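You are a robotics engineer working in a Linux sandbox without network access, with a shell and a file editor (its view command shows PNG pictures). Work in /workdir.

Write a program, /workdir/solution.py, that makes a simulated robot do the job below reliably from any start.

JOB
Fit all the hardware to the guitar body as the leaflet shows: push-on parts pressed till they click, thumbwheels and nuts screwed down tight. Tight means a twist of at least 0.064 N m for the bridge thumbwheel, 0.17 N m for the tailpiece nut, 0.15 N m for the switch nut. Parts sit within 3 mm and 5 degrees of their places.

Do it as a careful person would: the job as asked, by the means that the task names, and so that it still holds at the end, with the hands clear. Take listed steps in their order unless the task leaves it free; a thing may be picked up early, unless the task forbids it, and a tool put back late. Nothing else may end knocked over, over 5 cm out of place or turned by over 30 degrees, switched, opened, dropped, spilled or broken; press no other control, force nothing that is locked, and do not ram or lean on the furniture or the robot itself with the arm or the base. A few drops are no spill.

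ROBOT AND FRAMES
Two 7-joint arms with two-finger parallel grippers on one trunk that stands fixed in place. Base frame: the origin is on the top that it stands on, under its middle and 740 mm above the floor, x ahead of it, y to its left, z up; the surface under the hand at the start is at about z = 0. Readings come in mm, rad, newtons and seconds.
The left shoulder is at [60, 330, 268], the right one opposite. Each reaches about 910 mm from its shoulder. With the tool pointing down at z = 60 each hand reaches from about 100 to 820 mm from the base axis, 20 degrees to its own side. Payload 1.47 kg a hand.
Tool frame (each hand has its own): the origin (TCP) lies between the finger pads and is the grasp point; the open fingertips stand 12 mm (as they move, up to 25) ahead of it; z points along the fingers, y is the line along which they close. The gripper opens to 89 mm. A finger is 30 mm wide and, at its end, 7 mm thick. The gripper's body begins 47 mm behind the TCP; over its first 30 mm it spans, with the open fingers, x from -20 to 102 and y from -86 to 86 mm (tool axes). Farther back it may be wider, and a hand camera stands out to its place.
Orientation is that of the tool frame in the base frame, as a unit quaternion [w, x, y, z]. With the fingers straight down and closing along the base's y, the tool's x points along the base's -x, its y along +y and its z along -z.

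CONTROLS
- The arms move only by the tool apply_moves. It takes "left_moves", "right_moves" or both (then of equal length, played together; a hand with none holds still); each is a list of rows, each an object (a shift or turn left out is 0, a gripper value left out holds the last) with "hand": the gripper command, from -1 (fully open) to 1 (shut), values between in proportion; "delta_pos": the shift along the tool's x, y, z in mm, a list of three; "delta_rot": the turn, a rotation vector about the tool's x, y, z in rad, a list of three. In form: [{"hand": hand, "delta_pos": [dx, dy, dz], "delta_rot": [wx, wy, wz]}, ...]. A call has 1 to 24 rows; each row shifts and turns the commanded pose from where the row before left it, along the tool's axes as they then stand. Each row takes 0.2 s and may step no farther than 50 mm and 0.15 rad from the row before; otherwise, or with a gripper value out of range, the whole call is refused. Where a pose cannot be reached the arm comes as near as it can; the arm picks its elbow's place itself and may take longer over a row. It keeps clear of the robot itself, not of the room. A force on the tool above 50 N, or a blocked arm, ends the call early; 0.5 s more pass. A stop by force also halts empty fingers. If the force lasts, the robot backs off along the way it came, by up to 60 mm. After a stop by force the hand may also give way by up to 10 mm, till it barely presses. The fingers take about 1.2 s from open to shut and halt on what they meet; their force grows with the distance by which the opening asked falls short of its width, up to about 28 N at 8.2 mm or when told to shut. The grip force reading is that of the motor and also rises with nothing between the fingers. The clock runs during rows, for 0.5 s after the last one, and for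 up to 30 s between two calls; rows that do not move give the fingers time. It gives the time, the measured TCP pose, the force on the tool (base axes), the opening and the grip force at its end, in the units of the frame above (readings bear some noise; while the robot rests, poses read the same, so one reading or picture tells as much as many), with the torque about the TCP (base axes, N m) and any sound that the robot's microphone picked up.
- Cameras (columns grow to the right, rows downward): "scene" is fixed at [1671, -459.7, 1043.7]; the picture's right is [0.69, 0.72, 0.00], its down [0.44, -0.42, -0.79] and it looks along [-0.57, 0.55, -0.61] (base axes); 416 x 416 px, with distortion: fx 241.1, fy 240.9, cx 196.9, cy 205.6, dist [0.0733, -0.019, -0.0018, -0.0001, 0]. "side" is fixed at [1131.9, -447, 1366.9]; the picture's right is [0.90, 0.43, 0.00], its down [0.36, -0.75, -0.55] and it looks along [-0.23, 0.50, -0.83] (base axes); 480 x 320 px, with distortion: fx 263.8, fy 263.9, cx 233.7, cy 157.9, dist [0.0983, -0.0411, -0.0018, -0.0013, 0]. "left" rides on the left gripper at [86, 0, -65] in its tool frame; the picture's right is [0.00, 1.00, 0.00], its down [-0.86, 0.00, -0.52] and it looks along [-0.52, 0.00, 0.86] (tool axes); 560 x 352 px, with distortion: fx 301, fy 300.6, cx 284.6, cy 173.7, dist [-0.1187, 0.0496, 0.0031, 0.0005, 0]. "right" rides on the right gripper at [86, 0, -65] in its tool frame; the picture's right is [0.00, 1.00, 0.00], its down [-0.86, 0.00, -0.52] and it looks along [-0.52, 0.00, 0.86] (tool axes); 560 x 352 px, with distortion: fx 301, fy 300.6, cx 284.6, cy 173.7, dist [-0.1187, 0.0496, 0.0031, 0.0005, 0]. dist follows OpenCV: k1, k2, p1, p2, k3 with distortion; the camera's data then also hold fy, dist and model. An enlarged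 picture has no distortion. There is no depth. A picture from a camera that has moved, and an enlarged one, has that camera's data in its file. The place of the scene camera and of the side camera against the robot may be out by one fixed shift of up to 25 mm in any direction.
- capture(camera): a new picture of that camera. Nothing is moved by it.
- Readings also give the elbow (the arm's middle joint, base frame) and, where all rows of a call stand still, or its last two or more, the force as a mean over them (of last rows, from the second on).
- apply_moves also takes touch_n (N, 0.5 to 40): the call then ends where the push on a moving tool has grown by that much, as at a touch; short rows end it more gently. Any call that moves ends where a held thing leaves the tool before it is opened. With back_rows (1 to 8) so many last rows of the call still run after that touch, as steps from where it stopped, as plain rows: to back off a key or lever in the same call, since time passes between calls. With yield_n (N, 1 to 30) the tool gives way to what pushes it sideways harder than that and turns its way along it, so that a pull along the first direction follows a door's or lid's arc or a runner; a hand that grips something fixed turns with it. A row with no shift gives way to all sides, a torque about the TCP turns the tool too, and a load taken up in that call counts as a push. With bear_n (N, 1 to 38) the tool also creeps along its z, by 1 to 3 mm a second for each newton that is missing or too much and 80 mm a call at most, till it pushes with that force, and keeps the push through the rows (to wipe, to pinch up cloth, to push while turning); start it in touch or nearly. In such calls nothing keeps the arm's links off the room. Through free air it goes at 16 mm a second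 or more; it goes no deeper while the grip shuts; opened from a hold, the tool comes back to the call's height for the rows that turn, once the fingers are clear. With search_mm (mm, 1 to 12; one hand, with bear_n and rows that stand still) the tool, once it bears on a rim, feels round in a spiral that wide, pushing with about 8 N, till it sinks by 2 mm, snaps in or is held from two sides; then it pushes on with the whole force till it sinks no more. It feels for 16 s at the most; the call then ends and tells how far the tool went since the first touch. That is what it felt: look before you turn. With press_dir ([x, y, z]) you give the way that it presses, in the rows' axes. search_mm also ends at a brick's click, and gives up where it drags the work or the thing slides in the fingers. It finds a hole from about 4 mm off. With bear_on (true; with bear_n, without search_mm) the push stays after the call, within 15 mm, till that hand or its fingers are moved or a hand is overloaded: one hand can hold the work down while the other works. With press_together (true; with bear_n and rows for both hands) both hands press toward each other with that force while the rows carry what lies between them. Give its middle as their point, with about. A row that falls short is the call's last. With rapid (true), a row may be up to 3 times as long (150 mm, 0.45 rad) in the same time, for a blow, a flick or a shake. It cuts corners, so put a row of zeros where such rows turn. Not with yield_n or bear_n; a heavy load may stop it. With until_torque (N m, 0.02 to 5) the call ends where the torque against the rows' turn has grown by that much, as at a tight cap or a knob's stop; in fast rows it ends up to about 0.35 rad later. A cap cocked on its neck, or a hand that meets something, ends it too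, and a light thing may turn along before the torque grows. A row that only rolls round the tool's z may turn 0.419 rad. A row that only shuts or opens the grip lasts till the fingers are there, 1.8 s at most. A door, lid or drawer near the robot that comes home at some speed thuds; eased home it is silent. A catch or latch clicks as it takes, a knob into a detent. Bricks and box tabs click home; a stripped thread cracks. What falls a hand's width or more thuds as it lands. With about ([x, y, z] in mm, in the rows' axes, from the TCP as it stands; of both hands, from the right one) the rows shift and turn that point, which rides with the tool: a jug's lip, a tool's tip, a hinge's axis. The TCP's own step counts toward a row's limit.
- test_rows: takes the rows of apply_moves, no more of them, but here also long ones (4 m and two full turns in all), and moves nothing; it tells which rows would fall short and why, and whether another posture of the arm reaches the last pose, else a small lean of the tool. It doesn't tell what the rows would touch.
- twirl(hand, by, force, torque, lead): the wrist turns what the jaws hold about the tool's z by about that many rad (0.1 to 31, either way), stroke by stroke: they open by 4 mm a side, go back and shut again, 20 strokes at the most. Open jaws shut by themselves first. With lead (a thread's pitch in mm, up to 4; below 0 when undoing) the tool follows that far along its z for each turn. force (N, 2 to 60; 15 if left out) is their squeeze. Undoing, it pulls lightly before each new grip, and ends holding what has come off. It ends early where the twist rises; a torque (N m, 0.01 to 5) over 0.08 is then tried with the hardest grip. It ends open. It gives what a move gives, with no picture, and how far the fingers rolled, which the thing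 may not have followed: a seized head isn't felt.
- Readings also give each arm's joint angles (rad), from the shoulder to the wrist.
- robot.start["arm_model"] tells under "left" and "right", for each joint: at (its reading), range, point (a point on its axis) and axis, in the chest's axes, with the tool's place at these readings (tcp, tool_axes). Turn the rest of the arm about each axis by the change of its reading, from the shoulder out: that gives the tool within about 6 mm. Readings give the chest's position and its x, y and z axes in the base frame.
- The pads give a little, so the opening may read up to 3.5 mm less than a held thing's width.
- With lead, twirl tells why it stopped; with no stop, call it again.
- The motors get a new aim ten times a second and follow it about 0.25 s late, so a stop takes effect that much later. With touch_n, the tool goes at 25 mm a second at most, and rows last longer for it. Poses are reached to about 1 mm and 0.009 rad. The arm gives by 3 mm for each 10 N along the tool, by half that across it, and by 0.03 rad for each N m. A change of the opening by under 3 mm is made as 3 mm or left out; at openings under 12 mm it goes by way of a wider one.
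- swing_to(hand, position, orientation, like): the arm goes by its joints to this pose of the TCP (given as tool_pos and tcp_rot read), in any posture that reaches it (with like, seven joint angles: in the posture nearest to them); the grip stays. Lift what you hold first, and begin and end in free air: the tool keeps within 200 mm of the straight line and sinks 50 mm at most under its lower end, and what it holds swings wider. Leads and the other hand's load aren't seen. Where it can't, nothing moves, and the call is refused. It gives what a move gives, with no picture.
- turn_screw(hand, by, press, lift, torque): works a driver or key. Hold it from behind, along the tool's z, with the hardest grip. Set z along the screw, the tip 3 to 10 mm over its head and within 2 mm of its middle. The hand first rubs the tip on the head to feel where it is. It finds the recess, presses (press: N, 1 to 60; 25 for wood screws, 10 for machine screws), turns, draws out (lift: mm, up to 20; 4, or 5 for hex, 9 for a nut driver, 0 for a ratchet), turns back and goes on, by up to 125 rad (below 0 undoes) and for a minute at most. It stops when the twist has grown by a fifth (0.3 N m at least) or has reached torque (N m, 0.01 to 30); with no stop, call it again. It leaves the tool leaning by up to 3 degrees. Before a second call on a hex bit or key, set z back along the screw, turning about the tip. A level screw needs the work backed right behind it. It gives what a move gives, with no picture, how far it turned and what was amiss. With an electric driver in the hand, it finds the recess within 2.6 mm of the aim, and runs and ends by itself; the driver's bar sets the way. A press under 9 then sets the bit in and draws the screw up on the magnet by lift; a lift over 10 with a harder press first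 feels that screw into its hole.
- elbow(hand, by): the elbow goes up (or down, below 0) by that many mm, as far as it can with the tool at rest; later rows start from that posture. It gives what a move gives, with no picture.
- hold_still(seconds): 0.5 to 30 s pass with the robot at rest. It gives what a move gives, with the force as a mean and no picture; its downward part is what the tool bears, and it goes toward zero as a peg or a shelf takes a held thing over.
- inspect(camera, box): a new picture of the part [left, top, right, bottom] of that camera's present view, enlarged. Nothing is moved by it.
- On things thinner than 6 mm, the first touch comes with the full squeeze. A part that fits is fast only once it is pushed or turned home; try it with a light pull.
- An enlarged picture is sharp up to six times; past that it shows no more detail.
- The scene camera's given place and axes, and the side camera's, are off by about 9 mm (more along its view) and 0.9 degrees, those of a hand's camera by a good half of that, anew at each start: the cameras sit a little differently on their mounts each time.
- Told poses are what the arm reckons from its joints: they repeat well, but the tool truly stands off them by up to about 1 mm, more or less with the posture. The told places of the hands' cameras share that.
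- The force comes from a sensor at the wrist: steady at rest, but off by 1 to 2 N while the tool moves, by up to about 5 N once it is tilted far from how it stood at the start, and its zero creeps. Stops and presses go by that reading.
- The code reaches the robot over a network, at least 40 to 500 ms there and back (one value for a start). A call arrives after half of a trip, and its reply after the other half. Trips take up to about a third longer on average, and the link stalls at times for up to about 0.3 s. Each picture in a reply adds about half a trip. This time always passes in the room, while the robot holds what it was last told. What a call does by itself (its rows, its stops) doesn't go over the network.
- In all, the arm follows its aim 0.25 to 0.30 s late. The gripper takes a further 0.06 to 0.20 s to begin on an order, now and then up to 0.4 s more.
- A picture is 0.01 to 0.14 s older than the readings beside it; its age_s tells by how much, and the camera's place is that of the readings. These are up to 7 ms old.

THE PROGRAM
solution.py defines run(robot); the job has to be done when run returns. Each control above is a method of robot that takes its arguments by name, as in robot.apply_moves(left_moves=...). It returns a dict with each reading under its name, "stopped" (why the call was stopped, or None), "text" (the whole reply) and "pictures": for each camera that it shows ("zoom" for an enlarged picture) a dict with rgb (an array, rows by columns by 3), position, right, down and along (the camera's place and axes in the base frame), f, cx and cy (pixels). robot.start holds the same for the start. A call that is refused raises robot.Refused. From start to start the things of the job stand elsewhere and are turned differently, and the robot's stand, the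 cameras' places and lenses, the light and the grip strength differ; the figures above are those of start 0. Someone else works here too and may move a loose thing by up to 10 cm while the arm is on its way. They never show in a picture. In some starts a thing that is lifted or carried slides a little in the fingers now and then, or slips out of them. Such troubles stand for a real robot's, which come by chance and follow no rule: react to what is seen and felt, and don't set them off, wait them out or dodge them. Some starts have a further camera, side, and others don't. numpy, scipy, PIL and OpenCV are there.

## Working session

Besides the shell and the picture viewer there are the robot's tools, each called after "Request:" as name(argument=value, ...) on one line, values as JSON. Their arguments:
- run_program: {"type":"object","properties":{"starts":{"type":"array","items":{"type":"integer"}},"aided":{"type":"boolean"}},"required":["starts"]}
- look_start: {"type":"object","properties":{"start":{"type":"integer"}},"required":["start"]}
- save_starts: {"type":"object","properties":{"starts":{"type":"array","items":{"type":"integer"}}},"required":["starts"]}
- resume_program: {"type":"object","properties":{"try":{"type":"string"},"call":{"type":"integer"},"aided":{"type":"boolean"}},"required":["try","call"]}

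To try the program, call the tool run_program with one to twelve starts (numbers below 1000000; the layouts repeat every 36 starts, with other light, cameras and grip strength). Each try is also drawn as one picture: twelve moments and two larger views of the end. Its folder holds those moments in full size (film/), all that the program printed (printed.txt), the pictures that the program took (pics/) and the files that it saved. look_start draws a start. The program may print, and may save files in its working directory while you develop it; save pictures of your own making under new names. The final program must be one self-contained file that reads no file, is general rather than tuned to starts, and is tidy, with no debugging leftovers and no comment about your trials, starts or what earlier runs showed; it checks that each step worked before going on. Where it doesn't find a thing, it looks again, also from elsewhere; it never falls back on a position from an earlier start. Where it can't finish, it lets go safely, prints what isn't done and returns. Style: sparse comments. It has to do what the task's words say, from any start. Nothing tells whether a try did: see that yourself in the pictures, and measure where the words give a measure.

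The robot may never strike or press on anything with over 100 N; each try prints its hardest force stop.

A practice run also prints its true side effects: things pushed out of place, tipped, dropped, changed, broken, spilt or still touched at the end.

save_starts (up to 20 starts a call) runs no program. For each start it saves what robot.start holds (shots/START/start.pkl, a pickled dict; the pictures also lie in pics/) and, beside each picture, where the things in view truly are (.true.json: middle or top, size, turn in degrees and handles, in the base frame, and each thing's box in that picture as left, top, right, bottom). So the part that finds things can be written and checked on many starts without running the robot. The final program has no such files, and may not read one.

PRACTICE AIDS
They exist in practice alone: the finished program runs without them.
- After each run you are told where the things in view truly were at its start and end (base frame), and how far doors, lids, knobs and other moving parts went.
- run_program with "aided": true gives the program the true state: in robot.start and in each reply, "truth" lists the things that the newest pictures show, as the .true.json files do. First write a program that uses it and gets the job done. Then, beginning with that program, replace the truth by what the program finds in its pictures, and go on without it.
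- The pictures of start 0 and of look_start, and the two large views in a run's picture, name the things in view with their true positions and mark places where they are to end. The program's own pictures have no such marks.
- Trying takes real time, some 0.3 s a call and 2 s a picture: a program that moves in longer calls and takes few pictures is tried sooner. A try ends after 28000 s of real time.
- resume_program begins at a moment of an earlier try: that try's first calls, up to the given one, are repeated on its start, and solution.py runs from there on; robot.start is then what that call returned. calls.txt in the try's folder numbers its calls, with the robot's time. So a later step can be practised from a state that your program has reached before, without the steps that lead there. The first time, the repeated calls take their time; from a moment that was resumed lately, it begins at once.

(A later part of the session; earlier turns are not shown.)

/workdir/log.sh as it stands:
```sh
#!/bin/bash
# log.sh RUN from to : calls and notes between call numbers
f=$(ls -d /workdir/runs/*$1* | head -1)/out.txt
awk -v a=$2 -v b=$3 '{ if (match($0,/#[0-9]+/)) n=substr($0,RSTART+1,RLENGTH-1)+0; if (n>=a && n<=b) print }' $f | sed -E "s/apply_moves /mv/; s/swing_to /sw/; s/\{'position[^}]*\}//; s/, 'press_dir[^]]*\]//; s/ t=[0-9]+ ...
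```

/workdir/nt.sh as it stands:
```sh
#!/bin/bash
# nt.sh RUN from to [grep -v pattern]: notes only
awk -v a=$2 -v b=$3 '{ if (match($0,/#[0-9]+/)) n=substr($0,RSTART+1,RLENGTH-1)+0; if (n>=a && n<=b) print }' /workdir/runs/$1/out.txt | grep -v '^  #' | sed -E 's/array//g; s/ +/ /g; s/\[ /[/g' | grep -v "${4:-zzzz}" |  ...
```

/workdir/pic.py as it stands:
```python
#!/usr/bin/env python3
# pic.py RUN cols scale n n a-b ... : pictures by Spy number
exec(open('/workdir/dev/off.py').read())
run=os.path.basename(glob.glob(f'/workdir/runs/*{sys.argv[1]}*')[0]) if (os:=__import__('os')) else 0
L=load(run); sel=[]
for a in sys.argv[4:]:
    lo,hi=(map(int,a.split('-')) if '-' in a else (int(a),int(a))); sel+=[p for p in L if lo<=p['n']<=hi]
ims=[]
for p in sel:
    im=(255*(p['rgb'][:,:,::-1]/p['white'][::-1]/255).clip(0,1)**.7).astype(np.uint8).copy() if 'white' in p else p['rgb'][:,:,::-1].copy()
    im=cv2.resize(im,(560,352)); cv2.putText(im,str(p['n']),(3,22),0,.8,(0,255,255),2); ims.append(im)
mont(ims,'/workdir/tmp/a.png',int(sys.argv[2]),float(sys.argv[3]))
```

```bash
cd /workdir && sed -n 272,415p src/50_job.py; cat dev/lean.py
```

```text
        masked.covers += overhang
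        rated = [found for found in candidates(kind, masked, spot, 25, rolls, guesses) if self.free(kind, found[1].p)]
        note('above', [(round(m, 2), p(kind.middle).round()) for m, p in rated[:3]])
        guesses = []
        for merit, pose in rated:
            if merit > max(0.3, rated[0][0] - 0.25) and not any(alike(pose, guess) for guess in guesses):
                guesses.append(pose)
        for _ in range(2):
            if not guesses:
                break
            middle = guesses[0](kind.middle)
            here = [guess for guess in guesses if distance(guess(kind.middle)[:2], middle[:2]) < 10]
            guesses = [guess for guess in guesses if guess not in here]
            grip, width, _ = self.choose_grip(hand, kind, here[0], above)
            hand.open_to(width + 10)
            hand.travel(self.lookout(hand, middle, plumb(grip), self.obstacles(kind, here[0], above)))
            slanted = self.covered(hand.zoom(middle + raised(circle(kind.radius + 15), 0), 0), hand, self.fitted)
            slanted.covers += overhang
            pose = identify(kind, [masked, slanted], here[:6], self.levels(middle, 20))
            if pose:
                return hand, pose, above

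    def lookout(self, hand, point, R, known):
        """The tool's pose for a slanted look at the point: turned as R, unless the known things then hide it."""
        def cost(tool):
            sight = unit(tool(CAMERA.p) - point)
            hiding = ((known - point) @ sight > 6) & (np.linalg.norm(np.cross(known - point, sight), axis=1) < 5)
            return hiding.any() * 6 + (distance(tool.R, R) > 0.1) * (1 + hand.strain(tool) + distance(tool.R, R) / 4)

        return min((hand.eased(Pose([*point[:2], CLEAR + 26], turn(yaw * Z) @ R)) for yaw in AROUND[::3]), key=cost)

    # ---- handling

    def obstacles(self, kind, pose, view):
        """Points of what is known to stand near the part."""
        known = [self.guitar(SOLID)] + [(self.guitar @ seat.pose)(seat.kind.shape.P) for seat in self.fitted]
        known += [washer(WASHER.shape.P) for washer in washer_near(view, kind, pose.p)]
        known = np.concatenate(known + [snag + raised(circle(2.5), 1) for snag in self.snags])
        return known[np.linalg.norm(known - pose.p, axis=1) < 90]

    def choose_grip(self, hand, kind, pose, view):
        spare, ways = grips(kind, pose)
        bare = any(distance(pose(kind.middle), self.guitar([*spot, TOP + 7])) < 22 for spot in (*RELAYS, STRIP))
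        if bare and kind is TIP and lying(pose):
            ways.append((-3, corner_grip(pose), TIP.width))
        crowding, known = clutter(view, kind, pose), self.obstacles(kind, pose, view)

        def cost(way):
            own, grip, width = way
            onward = 0 if upright(pose) else self.stand(hand, kind, pose, grip.inverse() @ pose)[0]
            failed = sum(math.exp(-(apart(grip, other) / 25) ** 2) for other in self.shunned)
            obstacles = 0 if bare else crowding(grip, width) + 2 * clash(known, grip, width, width + GAP)
            return own + obstacles + hand.strain(grip) + onward * (own >= 0) + 2 * failed

        own, grip, width = min(ways, key=cost)
        note('grip', 'own', round(own, 2), 'crowd', round(crowding(grip, width), 2), 'clash', round(clash(known, grip, width, width + GAP), 2), 'strain', round(hand.strain(grip), 2), 'roll', round(hand.roll(grip), 2))
        return grip, width, spare

    def pick(self, hand, kind, pose, view):
        grip, width, spare = self.choose_grip(hand, kind, pose, view)
        self.hint = pose(kind.middle) - kind.middle
        self.shunned += [grip, grip @ flat(0, 0, 0, math.pi)]
        if hand.stretch(grip) > REACH + 45:
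            raise Trouble(f'the {kind.name} is hard to reach')
        hand.open_to(width + GAP)
        if steep(kind, pose):
            near = grip @ Pose(-20 * Z)
            hand.travel(Pose([*near.p[:2], CLEAR + 26], grip.R))
            hand.feel(near, 3)
        else:
            hand.glide(Pose([*grip.p[:2], max(hand.pose.p[2], grip.p[2] + 30)], grip.R))
            if self.inside(grip.p) < -60:
                hand.go(Pose([*grip.p[:2], max(LOOSE + 28, grip.p[2] + 15)], grip.R))
        if hand.feel(grip, 3):
            hand.bear(0)
            if hand.pose.p[2] - grip.p[2] > spare:
                self.draw_clear(hand, kind, pose, view)
                raise Trouble(f'something is in the way of the fingers at the {kind.name}')
            if kind.hold < 0:
                hand.bear(7)
            else:
                hand.rise(0.5 + tip_depth(width) - tip_depth(hand.width))
        hand.shut()
        if not -2.6 < hand.width - width < 5:
            raise Trouble(f'the {kind.name} was not gripped')
        reached = grip @ Pose(grip.inverse()(hand.pose.p) * [1, 0, 1])
        hand.load, hand.span, hand.held = kind, hand.width, reached.inverse() @ pose
        self.shunned, self.snags = self.shunned[:-2], []
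        self.put_by = [spot for spot in self.put_by if distance(spot[:2], self.hint[:2]) > 30]
        self.emptied += [self.hint] * (self.inside(pose.p) < 0)
        for washer in washer_near(view, kind, pose.p):
            away = min((pose(kind.shape.P) - washer.p) * [1, 1, 0], key=np.linalg.norm)
            note('overhang', away)
            hand.go(hand.pose.shifted(unit(away) * max(0, WASHER.radius + 5 - np.linalg.norm(away)) + 0.5 * Z), step=3)

    def draw_clear(self, hand, kind, pose, view):
        """Moves the part away from what a finger stands on: with that finger if it reaches it, else from above."""
        self.snags.append(hand.contact())
        top = np.r_[pose(kind.middle)[:2], pose(kind.points)[:, 2].max()]
        if self.snags[-1][2] < top[2] - 2:
            away = 17 * np.sign((top - self.snags[-1]) @ hand.pose.R[:, 1]) * hand.pose.R[:, 1]
            hand.go(hand.pose.shifted(away + 0.3 * Z), step=2, touch_n=15)
        else:
            known = self.obstacles(kind, pose, view)
            away = way_out(top, known[known[:, 2] > kind.bottom(pose) + 2], min(kind.radius, kind.width / 2))
            known = known[known[:, 2] > top[2] - 3]
            known = np.concatenate([known - share * away for share in (0, 0.5, 1)])
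            tool = min((grip_at(top + turn(yaw * Z) @ [x, y, 0], yaw, 0)
                        for yaw in AROUND for x in (0, 7, -7, 14, -14) for y in (0, 5, -5)),
                       key=lambda tool: clash(known, tool, 0) + hand.strain(tool) + distance(tool.p[:2], top[:2]) / 10)
            hand.rise(CLEAR + 20 - hand.pose.p[2])
            hand.shut()
            hand.glide(Pose([*tool.p[:2], hand.pose.p[2]], tool.R))
            if hand.feel(tool.shifted(-4 * Z), 3):
                hand.bear(5)
                hand.go(hand.pose.shifted(away), step=2, touch_n=15)
                note('dragged', away, hand.force)
            hand.rise(CLEAR + 26 - hand.pose.p[2])
        self.hint = self.hint + 0.6 * away

    def carry(self, hand, goal):
        """Lifts the part clear and takes it to above the tool's pose `goal`."""
        def above(tool):
            return tool.shifted((CLEAR - hand.load.bottom(tool @ hand.held)) * Z)

        if distance(hand.pose.R[2], goal.R[2]) > 0.5:  # it travels upright and leans only when it is there
            for tool in (hand.pose, Pose(hand.pose.p, plumb(hand.pose)), Pose(goal.p, plumb(goal)), goal):
                hand.glide(above(tool).shifted(20 * Z))
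        else:
            hand.glide(above(hand.pose))
        hand.glide(above(goal))
        if abs(hand.width - hand.span) > 4:
            raise Trouble(f'the {hand.load.name} slipped from the fingers')

    def stand(self, hand, kind, pose, held):
        """The best way to set a part down on the guitar's top, as its cost and the tool's pose.

        One on its head is tipped onto its side; one on its side till it will fall on its foot, or else
        turned for a better grip."""
        left = [spot for spot in self.put_by if distance(spot[:2], pose(kind.middle)[:2]) > 30]
        relay = min(RELAYS, key=lambda at: sum(distance(self.guitar([*at, TOP]), spot) < 24 for spot in left))
        if kind.period and (upright(pose) or kind not in PICKUPS):
            topple = lying(pose) and kind is not RING
            spot, yaw, roll = (STRIP, math.pi / 2, 0.7 * np.sign(pose.R[2, 1])) if topple else (relay, 0, 0)

import itertools, random
_Job4 = Job
class Job(_Job4):
    def drop(s, hand, seat):
        r, kind = s.rng, hand.load
        i = r.choice([i for i, (u, v) in enumerate(BODY) if u < -190 and -50 < v < 85])
        t = unit(np.r_[BODY[i + 1] - BODY[i - 1], 0]); out = np.cross(t, Z)
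        if out[0] > 0: out = -out
        off = r.uniform(3, 20)
        at = s.guitar(np.r_[BODY[i], 0] + off * out)
        yaw = heading(s.guitar.R @ t) + r.uniform(-1, 1) * (0.35 if r.random() < 0.75 else 1.5)
        def tool(y):
            p = flat(*at[:2], 0, y) @ Pose(-np.r_[(kind.points.max(0) + kind.points.min(0))[:2] / 2, 0])
            return p @ hand.held.inverse()
        s.carry(hand, min((tool(yaw + h) for h in (0, math.pi)), key=hand.strain))
        s.hint = np.r_[at[:2] + [0, 45], TOP]
        hand.open_to(hand.width + 14); hand.load = None
        note('DROPPED', kind.name, at, round(off, 1))
        s.recover()
    def leads(s, kind):
        return itertools.islice(_Job4.leads(s, kind), 13)
    def one(s, seat):
        n0, res, hand = s.robot.n, 'FAIL', None
        for attempt in range(6):
            try:
                hand = s.fetch(seat); res = 'ok'; break
            except Trouble as t:
                note('trouble', t); s.recover()
            except Lost as t:
                note('lost', t); res = 'LOST'; s.recover(); break
        note('RESULT', seat.kind.name, res, attempt, n0, s.robot.n - n0); dump()
        s.out.append(f'{seat.kind.name[:8]} {res} {attempt} #{n0}')
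        s.shunned, s.doubted = [], []
        return hand
    def work(s, seats):
        s.rng = r = random.Random(int(s.robot.start['pictures']['scene']['rgb'].sum()))
        s.begin(); s.out = []
        seat = seats[8] if r.random() < SHARE else seats[10]
        s.go_on = seat is seats[10]
        for cycle in range(7):
            hand = s.one(seat)
            if not hand or cycle == 6 or s.robot.n > 330: break
            try: s.drop(hand, seat)
            except Trouble as t: note('trouble', t); s.recover()
        if hand and s.go_on:
            s.set_down(hand)
            try: s.fit_part(seat); s.out.append('fitted ' + str(not s.unsure))
            except (Trouble, Lost) as t: s.out.append(str(t))
        builtins.print(s.out)
        s.fitted, s.unsure = list(LEAFLET), []
_run5 = run
def run(robot):
    _run5(robot)
    raise SystemError('harness: not a solution')
```

```bash
cd /workdir && ./nt.sh 046_start308 0 9999 'lead\|guitar \[' | tail -70
```

```text
#125 above [(0.27, ([452., -155., 63.])), (0.1, ([459., -118., 63.])), (0.1, ([449., -117., 54.]))]
#139 above [(0.54, ([441., -597., -4.])), (0.53, ([446., -595., 4.])), (0.51, ([439., -597., 3.]))]
#139 grip own 0.4 crowd 1.31 clash 0.0 strain 0.02 roll 0.59
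#143 identify pickguard 0.52 [] [439.3 -596.96 5.32] tilt 0.15
#143 grip own 0.0 crowd 0.93 clash 0.0 strain 0.24 roll -2.2
#148 identify pickguard 0.43 [] [411.64 -594.45 0.18] tilt 0.06
#151 above [(0.53, ([603., -597., 10.])), (0.51, ([623., -597., 7.])), (0.51, ([613., -594., 22.]))]
#151 grip own 0.0 crowd 0.99 clash 0.0 strain 0.01 roll 0.46
#155 identify pickguard 0.51 [] [604.3 -596.5 1.85] tilt 0.0
#155 grip own 1.0 crowd 0.96 clash 0.0 strain 0.02 roll 0.64
#158 identify pickguard 0.52 [] [619.49 -596.03 1.85] tilt 0.0
#161 above [(0.55, ([578., -594., 11.])), (0.55, ([580., -594., 18.])), (0.54, ([577., -595., 11.]))]
#161 grip own 0.0 crowd 0.84 clash 0.0 strain 0.01 roll 0.46
#165 identify pickguard 0.48 [] [578.22 -594.06 10.28] tilt 0.17
#165 grip own 0.0 crowd 1.48 clash 0.0 strain 0.31 roll -2.48
#170 identify pickguard 0.42 [] [599.73 -596.3 1.85] tilt 0.0
#173 above [(0.5, ([381., -595., 7.])), (0.48, ([339., -594., 10.])), (0.47, ([353., -594., 6.]))]
#173 grip own 0.0 crowd 1.04 clash 0.0 strain 0.24 roll -2.17
#177 identify pickguard 0.44 [] [379.39 -595.64 1.85] tilt 0.0
#177 grip own 0.0 crowd 0.93 clash 0.0 strain 0.21 roll -2.07
#180 identify pickguard 0.38 [] [337.22 -595.58 1.85] tilt 0.0
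#183 above [(0.52, ([471., -597., 5.])), (0.52, ([470., -597., 8.])), (0.51, ([470., -594., 8.]))]
#183 grip own 1.0 crowd 0.78 clash 0.0 strain 0.04 roll 0.9
#187 identify pickguard 0.53 [] [468.93 -596.46 1.85] tilt 0.0
#187 grip own 0.0 crowd 1.22 clash 0.0 strain 0.27 roll -2.31
#192 identify pickguard 0.39 [] [479.63 -596.84 7.11] tilt 0.1
#195 above [(0.51, ([644., -597., 11.])), (0.5, ([625., -597., 10.])), (0.49, ([640., -595., 24.]))]
#195 grip own 1.0 crowd 0.78 clash 0.0 strain 0.02 roll 0.63
#199 identify pickguard 0.46 [] [642.69 -596.25 1.85] tilt 0.0
#199 grip own 0.0 crowd 0.8 clash 0.0 strain 0.01 roll 0.44
#202 identify pickguard 0.52 [] [626.69 -596.94 10.27] tilt 0.12
#227 above [(0.45, ([420., -180., 27.])), (0.44, ([415., -175., 62.])), (0.41, ([410., -182., 69.]))]
#227 grip own 4 crowd 1.2 clash 5.81 strain 0.25 roll 2.24
#231 identify pickguard 0.84 [] [420.24 -183.13 12.86] tilt 0.6
#231 grip own 4 crowd 0.09 clash 0.0 strain 2.9 roll 2.53
#240 contact [387.62 -184.01 17.07] [-16.24 -7.34 11.21] [-1.6 -0.7 13.9]
#241 trouble something is in the way of the fingers at the pickguard
#246 above [(0.68, ([413., -187., 25.])), (0.66, ([416., -188., 4.])), (0.35, ([438., -199., 22.]))]
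#246 grip own 4 crowd 0.25 clash 0.0 strain 0.59 roll 2.6
#250 identify pickguard 0.87 [] [414.56 -189.08 10.15] tilt 0.4
#250 grip own 4 crowd 0.23 clash 0.0 strain 1.65 roll 2.63
#264 set down 41.51938316852491
#271 above [(0.87, ([432., 25., 45.])), (0.87, ([432., 24., 46.])), (0.31, ([422., 5., 59.]))]
#271 grip own 0.0 crowd 0.59 clash 1.96 strain 0.03 roll -0.84
#275 identify pickguard 0.88 [] [432.64 25.06 43.85] tilt 0.0
#275 grip own 0.0 crowd 0.5 clash 2.62 strain 0.04 roll -0.84
#280 trouble the pickguard was not gripped
#285 above [(0.88, ([420., 23., 44.])), (0.88, ([420., 23., 46.])), (0.37, ([411., 4., 54.]))]
#285 grip own 1.0 crowd 1.69 clash 1.96 strain 0.28 roll 2.36
#289 identify pickguard 0.88 [] [419.73 21.17 43.85] tilt 0.0
#289 grip own 1.0 crowd 1.73 clash 3.01 strain 0.28 roll 2.36
#294 RESULT pickguard ok 2 121 173
#297 trouble the left hand was stopped on its way (stopped in row 5 (left hand): the arm was blocked (upper arm on something outside); the c
#302 set down 42.501229130432236
#308 above [(0.88, ([438., 27., 45.])), (0.87, ([438., 27., 47.])), (0.36, ([421., 31., 62.]))]
#308 grip own 0.0 crowd 1.72 clash 1.44 strain 0.26 roll 2.26
#312 identify pickguard 0.89 [] [437.95 25.74 43.85] tilt 0.0
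#312 grip own 0.0 crowd 1.63 clash 2.49 strain 0.26 roll 2.26
#319 trouble the pickguard was not gripped
#324 above [(0.89, ([454., 27., 47.])), (0.88, ([454., 27., 45.])), (0.35, ([458., 43., 54.]))]
#324 grip own 0.0 crowd 1.22 clash 3.23 strain 0.26 roll 2.29
#328 identify pickguard 0.88 [] [453.97 24.81 43.85] tilt 0.0
#328 grip own 1.0 crowd 0.21 clash 2.63 strain 0.03 roll -0.82
#333 RESULT pickguard ok 1 305 28
#338 set down 41.76704066347402
#344 above [(0.88, ([434., 25., 45.])), (0.88, ([434., 26., 47.])), (0.38, ([421., 30., 60.]))]
#344 grip own 0.0 crowd 1.63 clash 1.42 strain 0.24 roll 2.18
#348 identify pickguard 0.89 [] [433.9 23.95 43.85] tilt 0.0
#348 grip own 0.0 crowd 1.64 clash 2.14 strain 0.24 roll 2.18
All the hardware is fitted.
```

```bash
cd /workdir && for s in 301 302 303 304 305 307 308 309 310 311 312; do grep -a 'identify pickguard' runs/044_start$s/out.txt | head -2 | cut -c1-110; done; grep -n 'GUITAR_LEVELS\|BENCH_LEVELS\|PEG' src/40_finding.py | head; for s in 304 309 310; do echo == $s; ./nt.sh 046_start$s 0 9999 'lead\|guitar \[\|above\|grip own' | grep -v 'pickguard 0\.[0-5]' | tail -22; done
```

```text
#501 identify pickguard 0.89 [] [ 410.83 -319.48   19.85] tilt 0.0
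#441 identify pickguard 0.9 [] [ 410.87 -318.88   19.85] tilt 0.0
#474 identify pickguard 0.87 [] [ 422.8  -416.37   19.85] tilt 0.0
#488 identify pickguard 0.91 [] [ 410.79 -369.39   19.85] tilt 0.0
#547 identify pickguard 0.87 [] [ 414.97 -419.61   19.85] tilt 0.0
#440 identify pickguard 0.86 [] [ 416.83 -331.63   19.85] tilt 0.0
#461 identify pickguard 0.88 [] [ 446.1  -266.59   13.78] tilt 0.15
#441 identify pickguard 0.9 [] [ 415.37 -321.69   19.85] tilt 0.0
#670 identify pickguard 0.9 [] [ 411.19 -419.36   19.85] tilt 0.0
#512 identify pickguard 0.89 [] [ 410.89 -419.23   19.85] tilt 0.0
#523 identify pickguard 0.91 [] [ 410.01 -419.16   19.85] tilt 0.0
#493 identify pickguard 0.89 [] [ 410.38 -419.33   19.85] tilt 0.0
5:PEG = 18
6:BENCH_LEVELS = (0, 8, PEG)  # the table, the boards and their pegs
7:GUITAR_LEVELS = (26, TOP, 50)  # the cavities' floors, the top and the parts on it
267:    found = candidates(WASHER, view, np.r_[point[:2], PEG], kind.radius + 22, (0,))
268:    return [Pose([*washer.p[:2], PEG]) for merit, washer in found[:1] if merit > 0.7 and kind is not WASHER]
== 304
#71 RESULT pickguard ok 0 59 12
#74 DROPPED pickguard [432.05 -239.53 0. ] 15.2
#88 identify pickguard 0.87 [] [421.33 -249.02 5.74] tilt 0.13
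#93 contact [465.29 -232.43 52.46] [-11.49 35.84 11.54] [0. 1.7 6.9]
#99 trouble something is in the way of the fingers at the pickguard
#108 identify pickguard 0.87 [] [420.97 -248.82 6. ] tilt 0.14
#113 contact [454.36 -233.55 54.24] [-5.44 -30.09 13.21] [0.7 1.7 6.8]
#119 trouble something is in the way of the fingers at the pickguard
#126 identify pickguard 0.87 [] [421.01 -248.78 6.07] tilt 0.13
#131 contact [396.64 -203.44 39.92] [-8.04 27.73 18.31] [-0.5 0.9 7.7]
#137 trouble something is in the way of the fingers at the pickguard
#146 identify pickguard 0.88 [] [419.97 -247.85 6.31] tilt 0.17
#152 contact [406.83 -201.3 42.16] [-6.53 -35.14 14.54] [0.3 -1. 6.6]
#157 trouble something is in the way of the fingers at the pickguard
#166 identify pickguard 0.88 [] [419.89 -247.87 6.24] tilt 0.17
#173 contact [451.52 -227.69 54.83] [-8.8 -34.64 10.92] [0.7 1.5 6. ]
#178 trouble something is in the way of the fingers at the pickguard
#185 identify pickguard 0.88 [] [421.19 -248.82 6.24] tilt 0.12
#193 contact [462.16 -242.54 52.27] [-13.09 24.07 13.09] [-0.1 2.4 7. ]
#199 trouble something is in the way of the fingers at the pickguard
#201 RESULT pickguard FAIL 5 76 125
All the hardware is fitted.
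== 309
#65 identify pickguard 0.89 [] [412.1 -419.31 19.85] tilt 0.0
#70 RESULT pickguard ok 0 58 12
#73 DROPPED pickguard [467.87 -274.27 0. ] 10.0
#229 lost no loose pickguard is to be seen
#229 RESULT pickguard LOST 0 75 154
All the hardware is fitted.
== 310
#66 identify pickguard 0.9 [] [411.05 -419.06 19.85] tilt 0.0
#71 RESULT pickguard ok 0 58 13
#74 DROPPED pickguard [521.84 -292.58 0. ] 3.9
#131 identify pickguard 0.61 [] [514.27 -305.84 19.31] tilt 1.02
#184 lost no loose pickguard is to be seen
#184 RESULT pickguard LOST 0 76 108
All the hardware is fitted.
```

```bash
cd /workdir && cat src/40_finding.py
```

```text
# ---------------------------------------------------------------- finding things

PEG = 18
BENCH_LEVELS = (0, 8, PEG)  # the table, the boards and their pegs
GUITAR_LEVELS = (26, TOP, 50)  # the cavities' floors, the top and the parts on it


def rough_guitar(views):
    """Where the guitar's outline best encloses what is blue-green in the views."""
    cell, votes, best = 4., [], (-1.,)
    x, y = np.meshgrid(np.arange(200, 860, cell), np.arange(-500, 500, cell))
    grid = np.dstack([x, y, np.full_like(x, TOP)])
    for view in views:
        seen = view.shows(grid.reshape(-1, 3)).reshape(x.shape)
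        r, g, b = np.moveaxis(view.colours(grid) + 10, -1, 0)
        teal = np.log((g + b) / r)
        low, high = np.percentile(teal[seen], [30, 97])
        votes.append(seen * np.clip(4 * (teal - low) / (high - low) - 1.5, -1, 1))
    votes = np.mean(votes, 0).astype(np.float32)
    for yaw in np.arange(0, 2 * math.pi, 0.05):
        outline = flat(0, 0, 0, yaw)(raised(BODY, 0))[:, :2] / cell + 60
        mask = cv2.fillPoly(np.zeros((121, 121), np.float32), [outline.round().astype(np.int32)], 1)
        score = cv2.filter2D(votes, -1, 2 * mask - cv2.dilate(mask, np.ones((13, 13))), borderType=cv2.BORDER_CONSTANT)
        best = max(best, (score.max(), x.flat[score.argmax()], y.flat[score.argmax()], 0., yaw))
    return flat(*best[1:])


def calibrate(hand, centre):
    """Finds how the camera truly sits on the hand, from the guitar seen all round and from the fingers.

    Returns the guitar's pose, or None if the pictures don't show it."""
    def mount(x):
        pose = Pose().nudged(x)
        return Pose(pose.p, pose.R * [1, 1, 1 - x[6] / 100])

    views, ends, outward = [], [], hand.azimuth(centre) + math.pi
    hand.white = np.ones(3)
    for spin, pitch, away in ((-2.4, 0, 300), (-1.2, 0, 270), (0, 0.45, 340), (2.4, 0.15, 280), (1.2, 0.3, 240)):
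        hand.travel(hand.facing(centre, down(outward + spin, pitch), away))
        views.append(hand.look())
    guess = rough_guitar(views)
    sights = [(v, GUITAR, lambda x, v=v, i=i: (guess.nudged(x[:6] + x[13 + 6 * i:19 + 6 * i]), v.told @ mount(x[6:])))
              for i, v in enumerate(views)]
    spread = [15, 15, 0, 0, 0, 5] + [8, 8, 8, 1.5, 1.5, 1.5]
    x, support = fit(sights, np.zeros(43), spread + [0] * 31, (24, 16, 10, 6, 3))
    if support.mean() < 0.6:
        return None
    hand.mount = mount(x[6:])
    hand.travel(hand.eased(Pose(guess([0, -35, 220]), down(outward, 0.3))))
    for width in (20, 45, 89):
        hand.open_to(width)
        shape = finger_ends(hand.width)
        view = hand.zoom(hand.pose(shape.P))
        ends.append((view, shape, lambda x, v=view, tool=hand.pose: (tool, v.told @ mount(x[6:]))))
        view.covers = []
    x, _ = fit(sights + ends, x, spread + [1] + [0.5, 0.5, 0.5, 0.1, 0.1, 0.1] * 5, (16, 10, 5, 3, 3))
    hand.mount, guitar = mount(x[6:]), guess.nudged(x[:6])
    beside = guitar(raised(BODY[np.abs(BODY[:, 0]) < 130] * [1, 1.25], 0))
    grey = np.concatenate([v.colours(beside[v.shows(beside)]) for v in views if v.shows(beside).any()]) + 1
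    hand.white = np.median(grey / grey.mean(1, keepdims=True), 0)
    return guitar


class Chart:
    """A picture laid out on one level, with its edges sorted into eight directions."""

    CELL = 1.25

    def __init__(self, view, centre, half, z):
        self.view, self.z = view, z
        n = math.ceil(half / self.CELL)
        steps = np.arange(-n, n + 1) * self.CELL
        self.corner = np.array(centre[:2]) + steps[0]
        self.grid = np.stack([*np.meshgrid(steps + centre[0], steps + centre[1]), np.full((len(steps),) * 2, z)], -1)
        self.seen = view.shows(self.grid.reshape(-1, 3)).reshape(self.grid.shape[:2])
        smooth = cv2.GaussianBlur(view.rgb, (0, 0), max(0.3, 0.4 * view.scale(np.r_[centre[:2], z])))
        rgb = view.pixels(view.project(self.grid), smooth)
        light = np.sqrt(rgb.mean(2) / 100 + 0.25)
        gx, gy = cv2.Sobel(rgb, -1, 1, 0) / 4, cv2.Sobel(rgb, -1, 0, 1) / 4
        xx, yy, xy = (gx * gx).sum(2), (gy * gy).sum(2), (gx * gy).sum(2)
        self.edges = (xx + yy) / (xx + yy + (20 * light) ** 2) * self.seen
        across = np.arctan2(2 * xy, xx - yy) / 2
        self.layers = np.array([cv2.GaussianBlur(self.edges * (np.cos(across - k * math.pi / 8) ** 8 - 0.27) / 0.73,
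                                                 (0, 0), 0.8) for k in range(8)], np.float32)

    def cast(self, points):
        """The cells in which these points appear."""
        eye = self.view.camera.p
        level = eye + (points - eye) * (self.z - eye[2]) / (points[..., 2:] - eye[2])
        return (level[..., :2] - self.corner) / self.CELL

    def match(self, shape, pose, reach):
        """How well the shape's edges match, lengthwise and crosswise, for each shift of up to `reach` cells."""
        index = shape.visible(pose.inverse()(self.view.camera.p))
        weight = np.cumsum(shape.weight[index])
        index = index[np.searchsorted(weight, (np.arange(64) + 0.5) / 64 * weight[-1])]
        at = self.cast(pose(shape.P[index]))
        dx, dy = (self.cast(pose(shape.P[index] + 0.1 * shape.T[index])) - at).T
        layer = np.round(np.arctan2(dx, -dy) / math.pi * 8).astype(int) % 8
        windows = np.lib.stride_tricks.sliding_window_view(self.layers, (2 * reach + 1,) * 2, (1, 2))
        j, i = (at.round().astype(int) - reach).clip(0, windows.shape[1] - 1).T
        tangents = unit(np.c_[dx, dy])
        shares = (np.linalg.eigh(tangents.T @ tangents)[1].T @ tangents.T) ** 2
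        shares /= shares.sum(1, keepdims=True)
        return np.sqrt(np.tensordot(shares.astype(np.float32), windows[layer, i, j], 1).clip(0).prod(0))


def matches(kind, view, centre, radius, rolls):
    """The poses round `centre`, on its level, in which the part's edges show best."""
    chart = Chart(view, centre, radius + kind.radius + kind.height + 5, centre[2] + kind.height / 2)
    reach, found = math.ceil(radius / Chart.CELL), []
    for roll in rolls:
        rest = kind.resting(math.radians(roll))
        period, least, count = (2 * math.pi, 0.13, 8) if tilted(rest) else (kind.period, 0.2, 3)
        yaws = np.linspace(0, period, max(1, math.ceil(period * max(kind.radius, 20) / 4.5)), endpoint=False)
        scores = np.array([chart.match(kind.shape, flat(*centre, yaw) @ rest, reach) for yaw in yaws])
        rivals = ndimage.maximum_filter1d(scores, 9, axis=0, mode='wrap') if tilted(rest) else scores.max(0)[None]
        peaks = (scores == ndimage.maximum_filter(rivals, (1, 11, 11))) & (scores > least)
        for k, i, j in np.argwhere(peaks)[np.argsort(-scores[peaks])[:count]]:
            found.append(flat(*(centre + np.array([j - reach, i - reach, 0]) * Chart.CELL), yaws[k]) @ rest)
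    return found


def candidates(kind, view, centre, radius, rolls, guesses=()):
    """Likely poses of the part round `centre` or at the guesses, each with its merit by shape and colour."""
    found, guesses = [], [align(kind.shape, [view], guess, [3, 3, 0, 0, 0, 0], (24, 12))[0] for guess in guesses]
    for pose in matches(kind, view, centre, radius, rolls) + guesses:
        spread = [3, 3, 5, 8 * tilted(pose), 0, 5 * (tilted(pose) or kind.period > 0)]
        pose, support = align(kind.shape, [view], pose, spread, (6, 4, 3), turn(heading(pose.R[:, 0]) * Z))
        support *= math.sqrt(view.share(kind.shape, pose)) * (0.75 if steep(kind, pose) else 1)
        found.append((support * (0.3 + 0.7 * kind.likeness([view], pose)), pose))
    return sorted(found, key=lambda f: -f[0])


class Patch:
    """A square of one level in a picture, and what seems to lie there; `first` is the first picture from there."""

    def __init__(self, view, first, centre):
        self.view, self.first, self.centre, self.found = view, first, centre, {}

    def candidates(self, kind, rolls=(0,)):
        if (kind, rolls) not in self.found:
            self.found[kind, rolls] = candidates(kind, self.view, self.centre, 58, rolls)
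        return self.found[kind, rolls]

    def arrivals(self, kind):
        """Where edges of about the part's extent have come since the first picture, and how many, from 0 to 1."""
        if self.view is self.first:
            return []
        now, then = (Chart(view, self.centre, 60 + 2 * kind.radius, self.centre[2] + kind.height / 2)
                     for view in (self.view, self.first))
        old = cv2.dilate(np.where(now.seen & then.seen, then.edges, 1), np.ones((5, 5)))
        cells = kind.radius / Chart.CELL
        new = cv2.GaussianBlur((now.edges - old - 0.15).clip(0), (0, 0), 0.8 * cells) * cells
        peaks = (new == ndimage.maximum_filter(new, 9)) & (new > 0.15) & (np.abs(now.grid - self.centre).max(2) < 60)
        return [(min(1., amount), flat(*at - kind.middle)) for amount, at in zip(new[peaks], now.grid[peaks])]


def sightings(kind, patches, rolls):
    """Merit, pose and eye of each sighting: less merit for a piece of a larger part, more for a thing that is new."""
    large = [(merit, patch.view, pose.inverse(), other.planes) for other in LARGE if other.radius > 1.3 * kind.radius
             for patch in patches for merit, pose in patch.candidates(other) if merit > 0.65]
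    square = tuple(roll for roll in rolls if roll % 90 == 0)
    for patch in patches:
        eye, arrivals = patch.view.camera.p, patch.arrivals(kind)
        for merit, pose in patch.candidates(kind, square) + [(0.3, pose) for _, pose in arrivals]:
            middle = pose(kind.middle)
            new = max((amount for amount, at in arrivals if distance(at.p[:2], middle[:2]) < kind.radius), default=0)
            piece = any(hidden(back([2 * middle - eye]), back(eye), planes)[0]
                        for better, view, back, planes in large if better > merit + 0.03 and view is patch.view)
            yield merit * (1 + 0.5 * new) - 0.3 * piece - 0.1 * (not upright(pose)), pose, eye


def slid(kind, pose, eye, level):
    """The pose, moved along the line of sight till the part rests on that level."""
    ray = pose(kind.middle) - eye
    return pose.shifted(ray * (level - kind.bottom(pose)) / ray[2])


def upright(pose):
    return pose.R[2, 2] > 0.8


def lying(pose):
    return abs(pose.R[2, 2]) < 0.8


def tilted(pose):
    return abs(pose.R[2, 2]) < 0.99


def steep(kind, pose):
    """Whether it is a ring that leans on something; from above, little but its upper edge then shows."""
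    return kind is RING and bool(lying(pose))


def settle(kind, views, guess, levels):
    """The best fit in two views, for a guess from the first, whatever the part lies or leans on."""
    core = kind.base / 2 * Z + steep(kind, guess) * np.sign(guess.R[2, 1]) * kind.width / 2 * Y
    eye, middle, axes = views[0].camera.p, guess(core), turn(heading(guess.R[:, 0]) * Z)
    starts, spread = [(level, np.zeros(3)) for level in levels], [3, 3, 2, 0, 0, 0]
    if kind.period:
        broad = kind.width > 30
        leans = [lean * Y for lean in (0.06, 0.12, 0.18, 0.24, 0.3, 0.38, 0.47, 0.57)]
        leans += [0.18 * X] * broad + [0.35 * X, 0.55 * X] * steep(kind, guess)
        starts += [(levels[0], way * lean) for way in (1, -1) for lean in leans]
        spread[3:] = 6 * (broad or tilted(guess)), 6, 6
    elif guess.R[2, 2] < 0.99:
        spread[3:] = 12, 12, 15
    if lying(guess):
        starts += [(level, math.pi * Z) for level in levels]
    fits = []
    for level, spin in starts:
        R = turn(axes @ spin) @ guess.R
        z = level - ((kind.points - core) @ R[2]).min()
        at = eye + (middle - eye) * (z - eye[2]) / (middle - eye)[2]
        pose, _ = align(kind.shape, views, Pose(at - R @ core, R), spread, axes=axes)
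        # The arm errs a little differently at each view.
        (other, support), (pose, more) = (align(kind.shape, [view], pose, [2, 2, 0, 0, 0, 0]) for view in views)
        fits.append((pose, (support + more) / 2 - 0.015 * distance(other.p, pose.p)))
    pose, support = max(fits, key=lambda f: f[1] - 0.03 * (np.linalg.norm(lean_of(kind, f[0])) > 0.06))
    level, lean = min(levels, key=lambda z: abs(z - kind.bottom(pose))), lean_of(kind, pose)
    doubt = 0.06 if kind.period else 0.3 if lying(pose) else 0.15
    if np.linalg.norm(lean) < doubt and abs(level - kind.bottom(pose)) < 3.5:
        R = turn(-lean) @ pose.R
        pose = Pose(pose(kind.middle) - R @ kind.middle, R)
        pose = pose.shifted((level - kind.bottom(pose)) * Z)
        pose, _ = align(kind.shape, views[1:], pose, [3, 3, 0, 0, 0, spread[5]])
    return pose, support


def lean_of(kind, pose):
    """The turn by which a part is off resting squarely on its foot, its side or its head."""
    up = pose.R[2]
    return np.cross(Z, pose.R @ unit(up * (Z if abs(up[2]) > 0.7 else Y if kind.period else X + Y)))


def alike(a, b):
    """Whether two poses that were seen from above differ in little but their height."""
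    return apart(Pose(a.p * [1, 1, 0], a.R), Pose(b.p * [1, 1, 0], b.R)) < 15


def lookalikes(kind):
    return [other for group in LOOKALIKES if kind in group for other in group if other is not kind]


def identify(kind, views, guesses, levels):
    """The part's pose if both views bear it out, better than any of its lookalikes; else None."""
    def merit(kind, guess):
        pose, support = settle(kind, views, guess, levels)
        support *= math.sqrt(max(view.share(kind.shape, pose) for view in views))
        return support * (0.55 + 0.45 * kind.likeness(views, pose)), pose

    own, pose = max((merit(kind, guess) for guess in guesses), key=lambda f: f[0] + 0.05 * (f[1].R[2, 2] > 0.99))
    others = [merit(k, flat(*pose(kind.middle) - k.middle, heading(pose.R[:, 0])))[0] for k in lookalikes(kind)]
    note('identify', kind.name, round(own, 2), np.round(others, 2), pose(kind.middle), 'tilt', round(math.acos(np.clip(pose.R[2, 2], -1, 1)), 2))
    if kind is RING and pose.R[2, 2] < 0:  # its faces look alike
        pose = pose @ Pose(kind.height * Z, turn(math.pi * X))
    faint = kind is NUT and upright(pose)  # its sides mirror what it stands on
    return pose if own > max([0.52 if faint else 0.62] + others) else None


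def washer_near(view, kind, point):
    """The poses of the washer if it is by a part at this point: it lies high on its peg and may overhang it."""
    found = candidates(WASHER, view, np.r_[point[:2], PEG], kind.radius + 22, (0,))
    return [Pose([*washer.p[:2], PEG]) for merit, washer in found[:1] if merit > 0.7 and kind is not WASHER]
```

```bash
cd /workdir && ./log.sh 046_start304 88 100; ./pic.py 046_start304 3 0.8 6 76-108
```

```text
#88 identify pickguard 0.87 [] [ 421.33 -249.02 5.74] tilt 0.13
#88 grip own 1.0 crowd 3.78 clash 10.08 strain 0.33 roll 2.58
 #89 mvr p=[420.7,-249.1,114.6] F=[-0.4,0.1,0.1] w=59.2 
 #90 mvr p=[447.7,-262.6,114.8] F=[-1.1,1.1,-0.4] w=59.2 
 #91 mvr T p=[447.9,-261.0,71.8] F=[-1.4,1.0,0.2] w=59.2 STOP:row 17 touch 
 #92 mvr p=[447.8,-260.9,70.9] F=[-1.4,2.7,7.1] w=60.0 g=1.5 
 #93 mvr p=[447.0,-261.5,71.7] F=[-1.2,1.3,0.8] w=59.2 
#93 contact [ 465.29 -232.43 52.46] [-11.49 35.84 11.54] [0. 1.7 6.9]
 #94 mvr p=[446.8,-260.7,108.6] F=[-1.3,1.2,0.0] w=59.2 
 #95 mvr p=[446.8,-260.9,108.4] F=[-1.0,1.0,-0.4] w=0.0 g=22.3 
 #96 mvr p=[421.9,-249.2,108.1] F=[-0.3,0.0,-0.1] w=0.0 g=22.7 
 #97 mvr T p=[421.6,-248.8,38.6] F=[-0.1,0.3,0.0] w=0.0 g=22.8 
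 #98 mvr T p=[421.3,-249.0,35.5] F=[-0.2,0.1,0.0] w=0.0 g=22.3 
 #99 mvr p=[421.0,-249.1,113.6] F=[-0.5,-0.4,0.1] w=0.0 g=23.3 
#99 trouble something is in the way of the fingers at the pickguard
 #100 mvr p=[421.4,-248.8,113.4] F=[-0.2,0.1,-0.3] w=8.0 
```

View /workdir/tmp/a.png

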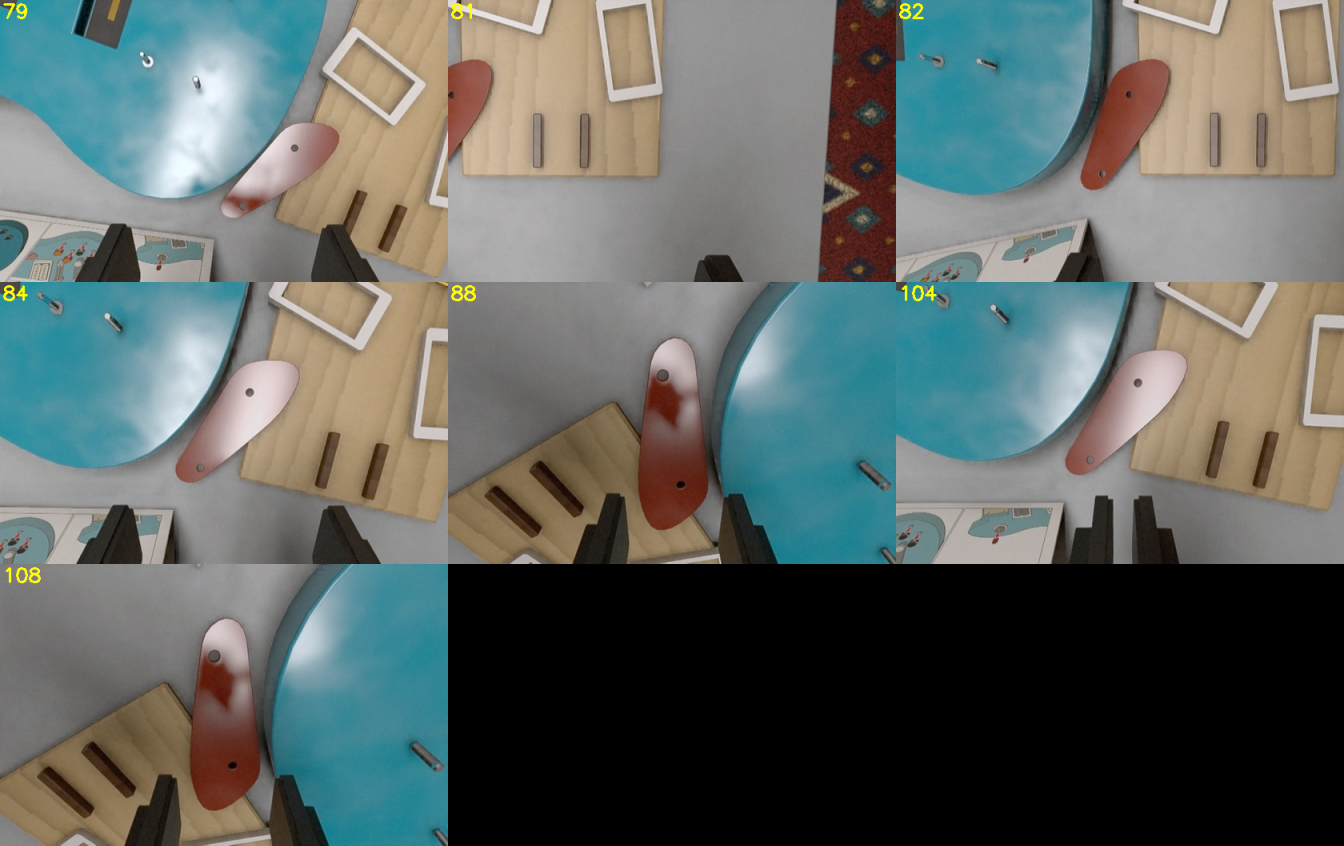

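```bash
cd /workdir && ./log.sh 046_start308 275 297 | cut -c1-150; ./log.sh 046_start308 312 333 | cut -c1-150; ./pic.py 046_start308 3 0.8 6 271-312
```

```text
#275 identify pickguard 0.88 [] [432.64 25.06 43.85] tilt 0.0
#275 grip own 0.0 crowd 0.5 clash 2.62 strain 0.04 roll -0.84
 #276 mvl p=[431.4,25.8,114.2] F=[0.3,0.2,-0.4] w=59.8 
 #277 mvl p=[426.9,-0.5,114.2] F=[1.3,1.2,-1.3] w=59.8 
 #278 mvl T p=[427.6,-0.5,67.6] F=[1.5,1.3,-0.6] w=59.8 STOP:row 17 touch 
 #279 mvl p=[427.4,-0.6,67.5] F=[1.1,1.6,5.6] w=60.5 
 #280 mvl p=[427.1,0.3,70.1] F=[2.0,1.7,3.9] w=49.0 g=26.0 
#280 trouble the pickguard was not gripped
 #281 mvl p=[429.7,0.8,74.0] F=[1.3,1.1,-1.3] w=55.8 
 #282 mvl p=[425.2,0.2,103.3] F=[1.2,0.7,-1.4] w=55.8 
 #283 mvl p=[426.1,0.8,165.4] F=[1.5,1.0,-1.1] w=55.8 
 #284 swl p=[393.6,56.9,207.4] F=[2.0,0.3,-1.0] w=55.8 
#285 above [(0.88,([420.,23.,44.])),(0.88,([420.,23.,46.])),(0.37,([411.,4.,54.]))]
#285 grip own 1.0 crowd 1.69 clash 1.96 strain 0.28 roll 2.36
 #286 mvl p=[393.9,56.9,207.3] F=[1.9,0.2,-1.1] w=62.6 
 #287 swl p=[420.4,22.8,165.4] F=[0.5,0.4,-0.3] w=62.6 
 #288 mvl p=[420.2,22.1,113.8] F=[0.4,0.5,-0.4] w=62.6 
#289 identify pickguard 0.88 [] [419.73 21.17 43.85] tilt 0.0
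#289 grip own 1.0 crowd 1.73 clash 3.01 strain 0.28 roll 2.36
 #290 mvl p=[420.2,22.4,113.7] F=[0.5,0.4,-0.4] w=59.5 
 #291 mvl p=[415.1,-8.7,113.5] F=[-0.2,0.0,0.0] w=59.5 
 #292 mvl T p=[415.5,-8.6,67.6] F=[-0.5,0.4,1.1] w=59.5 STOP:row 17 touch 
 #293 mvl p=[415.2,-8.6,67.5] F=[-0.1,1.2,6.0] w=59.5 
 #294 mvl p=[415.8,-9.5,68.8] F=[2.4,0.0,8.0] w=52.7 g=26.1 
#294 RESULT pickguard ok 2 121 173
 #295 mvl p=[413.7,-7.3,109.4] F=[-0.2,0.1,-0.4] w=52.7 g=26.2 
 #296 mvl p=[504.3,-139.3,114.5] F=[1.3,1.3,-1.7] w=52.0 g=24.3 
 #297 mvl p=[520.1,-161.8,118.4] F=[0.5,1.9,-1.6] w=52.0 g=24.9 STOP:row 5 the arm was blocked (upper arm on something outside) ['the left upper arm l
#297 trouble the left hand was stopped on its way (stopped in row 5 (left hand): the arm was blocked (upper arm on something outside); the commanded p
#312 identify pickguard 0.89 [] [437.95 25.74 43.85] tilt 0.0
#312 grip own 0.0 crowd 1.63 clash 2.49 strain 0.26 roll 2.26
 #313 mvl p=[438.7,26.8,113.8] F=[0.5,0.3,-0.5] w=59.2 ['hardest press of base,trunk or arm so far: 55 N','stops so far: 1']
 #314 mvl p=[442.3,51.4,113.4] F=[-0.1,0.1,0.3] w=59.2 ['hardest press of base,trunk or arm so far: 55 N','stops so far: 1']
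 #315 mvl T p=[441.7,51.5,67.6] F=[-0.1,0.2,1.2] w=59.2 STOP:row 17 touch ['hardest press of base,trunk or arm so far: 55 N','stops so far: 1']
 #316 mvl p=[441.6,51.6,67.5] F=[-1.2,1.7,8.4] w=59.5 g=1.3 ['hardest press of base,trunk or arm so far: 55 N','stops so far: 1']
 #317 mvl p=[441.6,51.6,67.5] F=[-1.2,1.7,8.5] w=59.5 ['hardest press of base,trunk or arm so far: 55 N','stops so far: 1']
 #318 mvl p=[441.3,51.6,67.5] F=[0.5,-0.3,5.6] w=59.5 g=1.1 ['hardest press of base,trunk or arm so far: 55 N','stops so far: 1']
 #319 mvl p=[441.1,49.1,70.5] F=[-2.0,-1.2,10.9] w=47.9 g=23.2 ['hardest press of base,trunk or arm so far: 55 N','stops so far: 1']
#319 trouble the pickguard was not gripped
 #320 mvl p=[441.7,46.8,74.6] F=[-0.1,-0.2,0.1] w=54.7 ['hardest press of base,trunk or arm so far: 55 N','stops so far: 1']
 #321 mvl p=[440.8,53.3,103.7] F=[-0.7,-0.3,-0.4] w=54.7 ['hardest press of base,trunk or arm so far: 55 N','stops so far: 1']
 #322 mvl p=[440.2,52.1,164.9] F=[-0.4,-0.3,-0.2] w=54.7 ['hardest press of base,trunk or arm so far: 55 N','stops so far: 1']
 #323 swl p=[398.6,57.7,207.1] F=[2.1,0.5,-1.3] w=54.7 ['hardest press of base,trunk or arm so far: 55 N','stops so far: 1']
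#324 above [(0.89,([454.,27.,47.])),(0.88,([454.,27.,45.])),(0.35,([458.,43.,54.]))]
#324 grip own 0.0 crowd 1.22 clash 3.23 strain 0.26 roll 2.29
 #325 mvl p=[398.7,57.5,207.0] F=[2.3,0.5,-1.2] w=62.9 ['hardest press of base,trunk or arm so far: 55 N','stops so far: 1']
 #326 swl p=[454.3,27.0,164.7] F=[0.5,0.4,-0.4] w=62.9 ['hardest press of base,trunk or arm so far: 55 N','stops so far: 1']
 #327 mvl p=[453.5,26.7,114.0] F=[0.2,-0.1,-0.4] w=62.9 ['hardest press of base,trunk or arm so far: 55 N','stops so far: 1']
#328 identify pickguard 0.88 [] [453.97 24.81 43.85] tilt 0.0
#328 grip own 1.0 crowd 0.21 clash 2.63 strain 0.03 roll -0.82
 #329 mvl p=[453.6,26.7,114.0] F=[0.5,0.3,-0.2] w=59.8 ['hardest press of base,trunk or arm so far: 55 N','stops so far: 1']
 #330 mvl p=[455.6,55.7,114.0] F=[1.5,1.1,-1.3] w=59.8 ['hardest press of base,trunk or arm so far: 55 N','stops so far: 1']
 #331 mvl T p=[455.9,55.7,67.4] F=[1.7,1.7,-0.4] w=59.8 STOP:row 17 touch ['hardest press of base,trunk or arm so far: 55 N','stops so far: 1']
 #332 mvl p=[455.5,55.5,67.3] F=[1.3,1.2,5.8] w=60.5 g=1.1 ['hardest press of base,trunk or arm so far: 55 N','stops so far: 1']
 #333 mvl p=[455.6,56.2,68.8] F=[-2.0,3.0,11.1] w=52.0 g=26.0 ['hardest press of base,trunk or arm so far: 55 N','stops so far: 1']
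#333 RESULT pickguard ok 1 305 28
```

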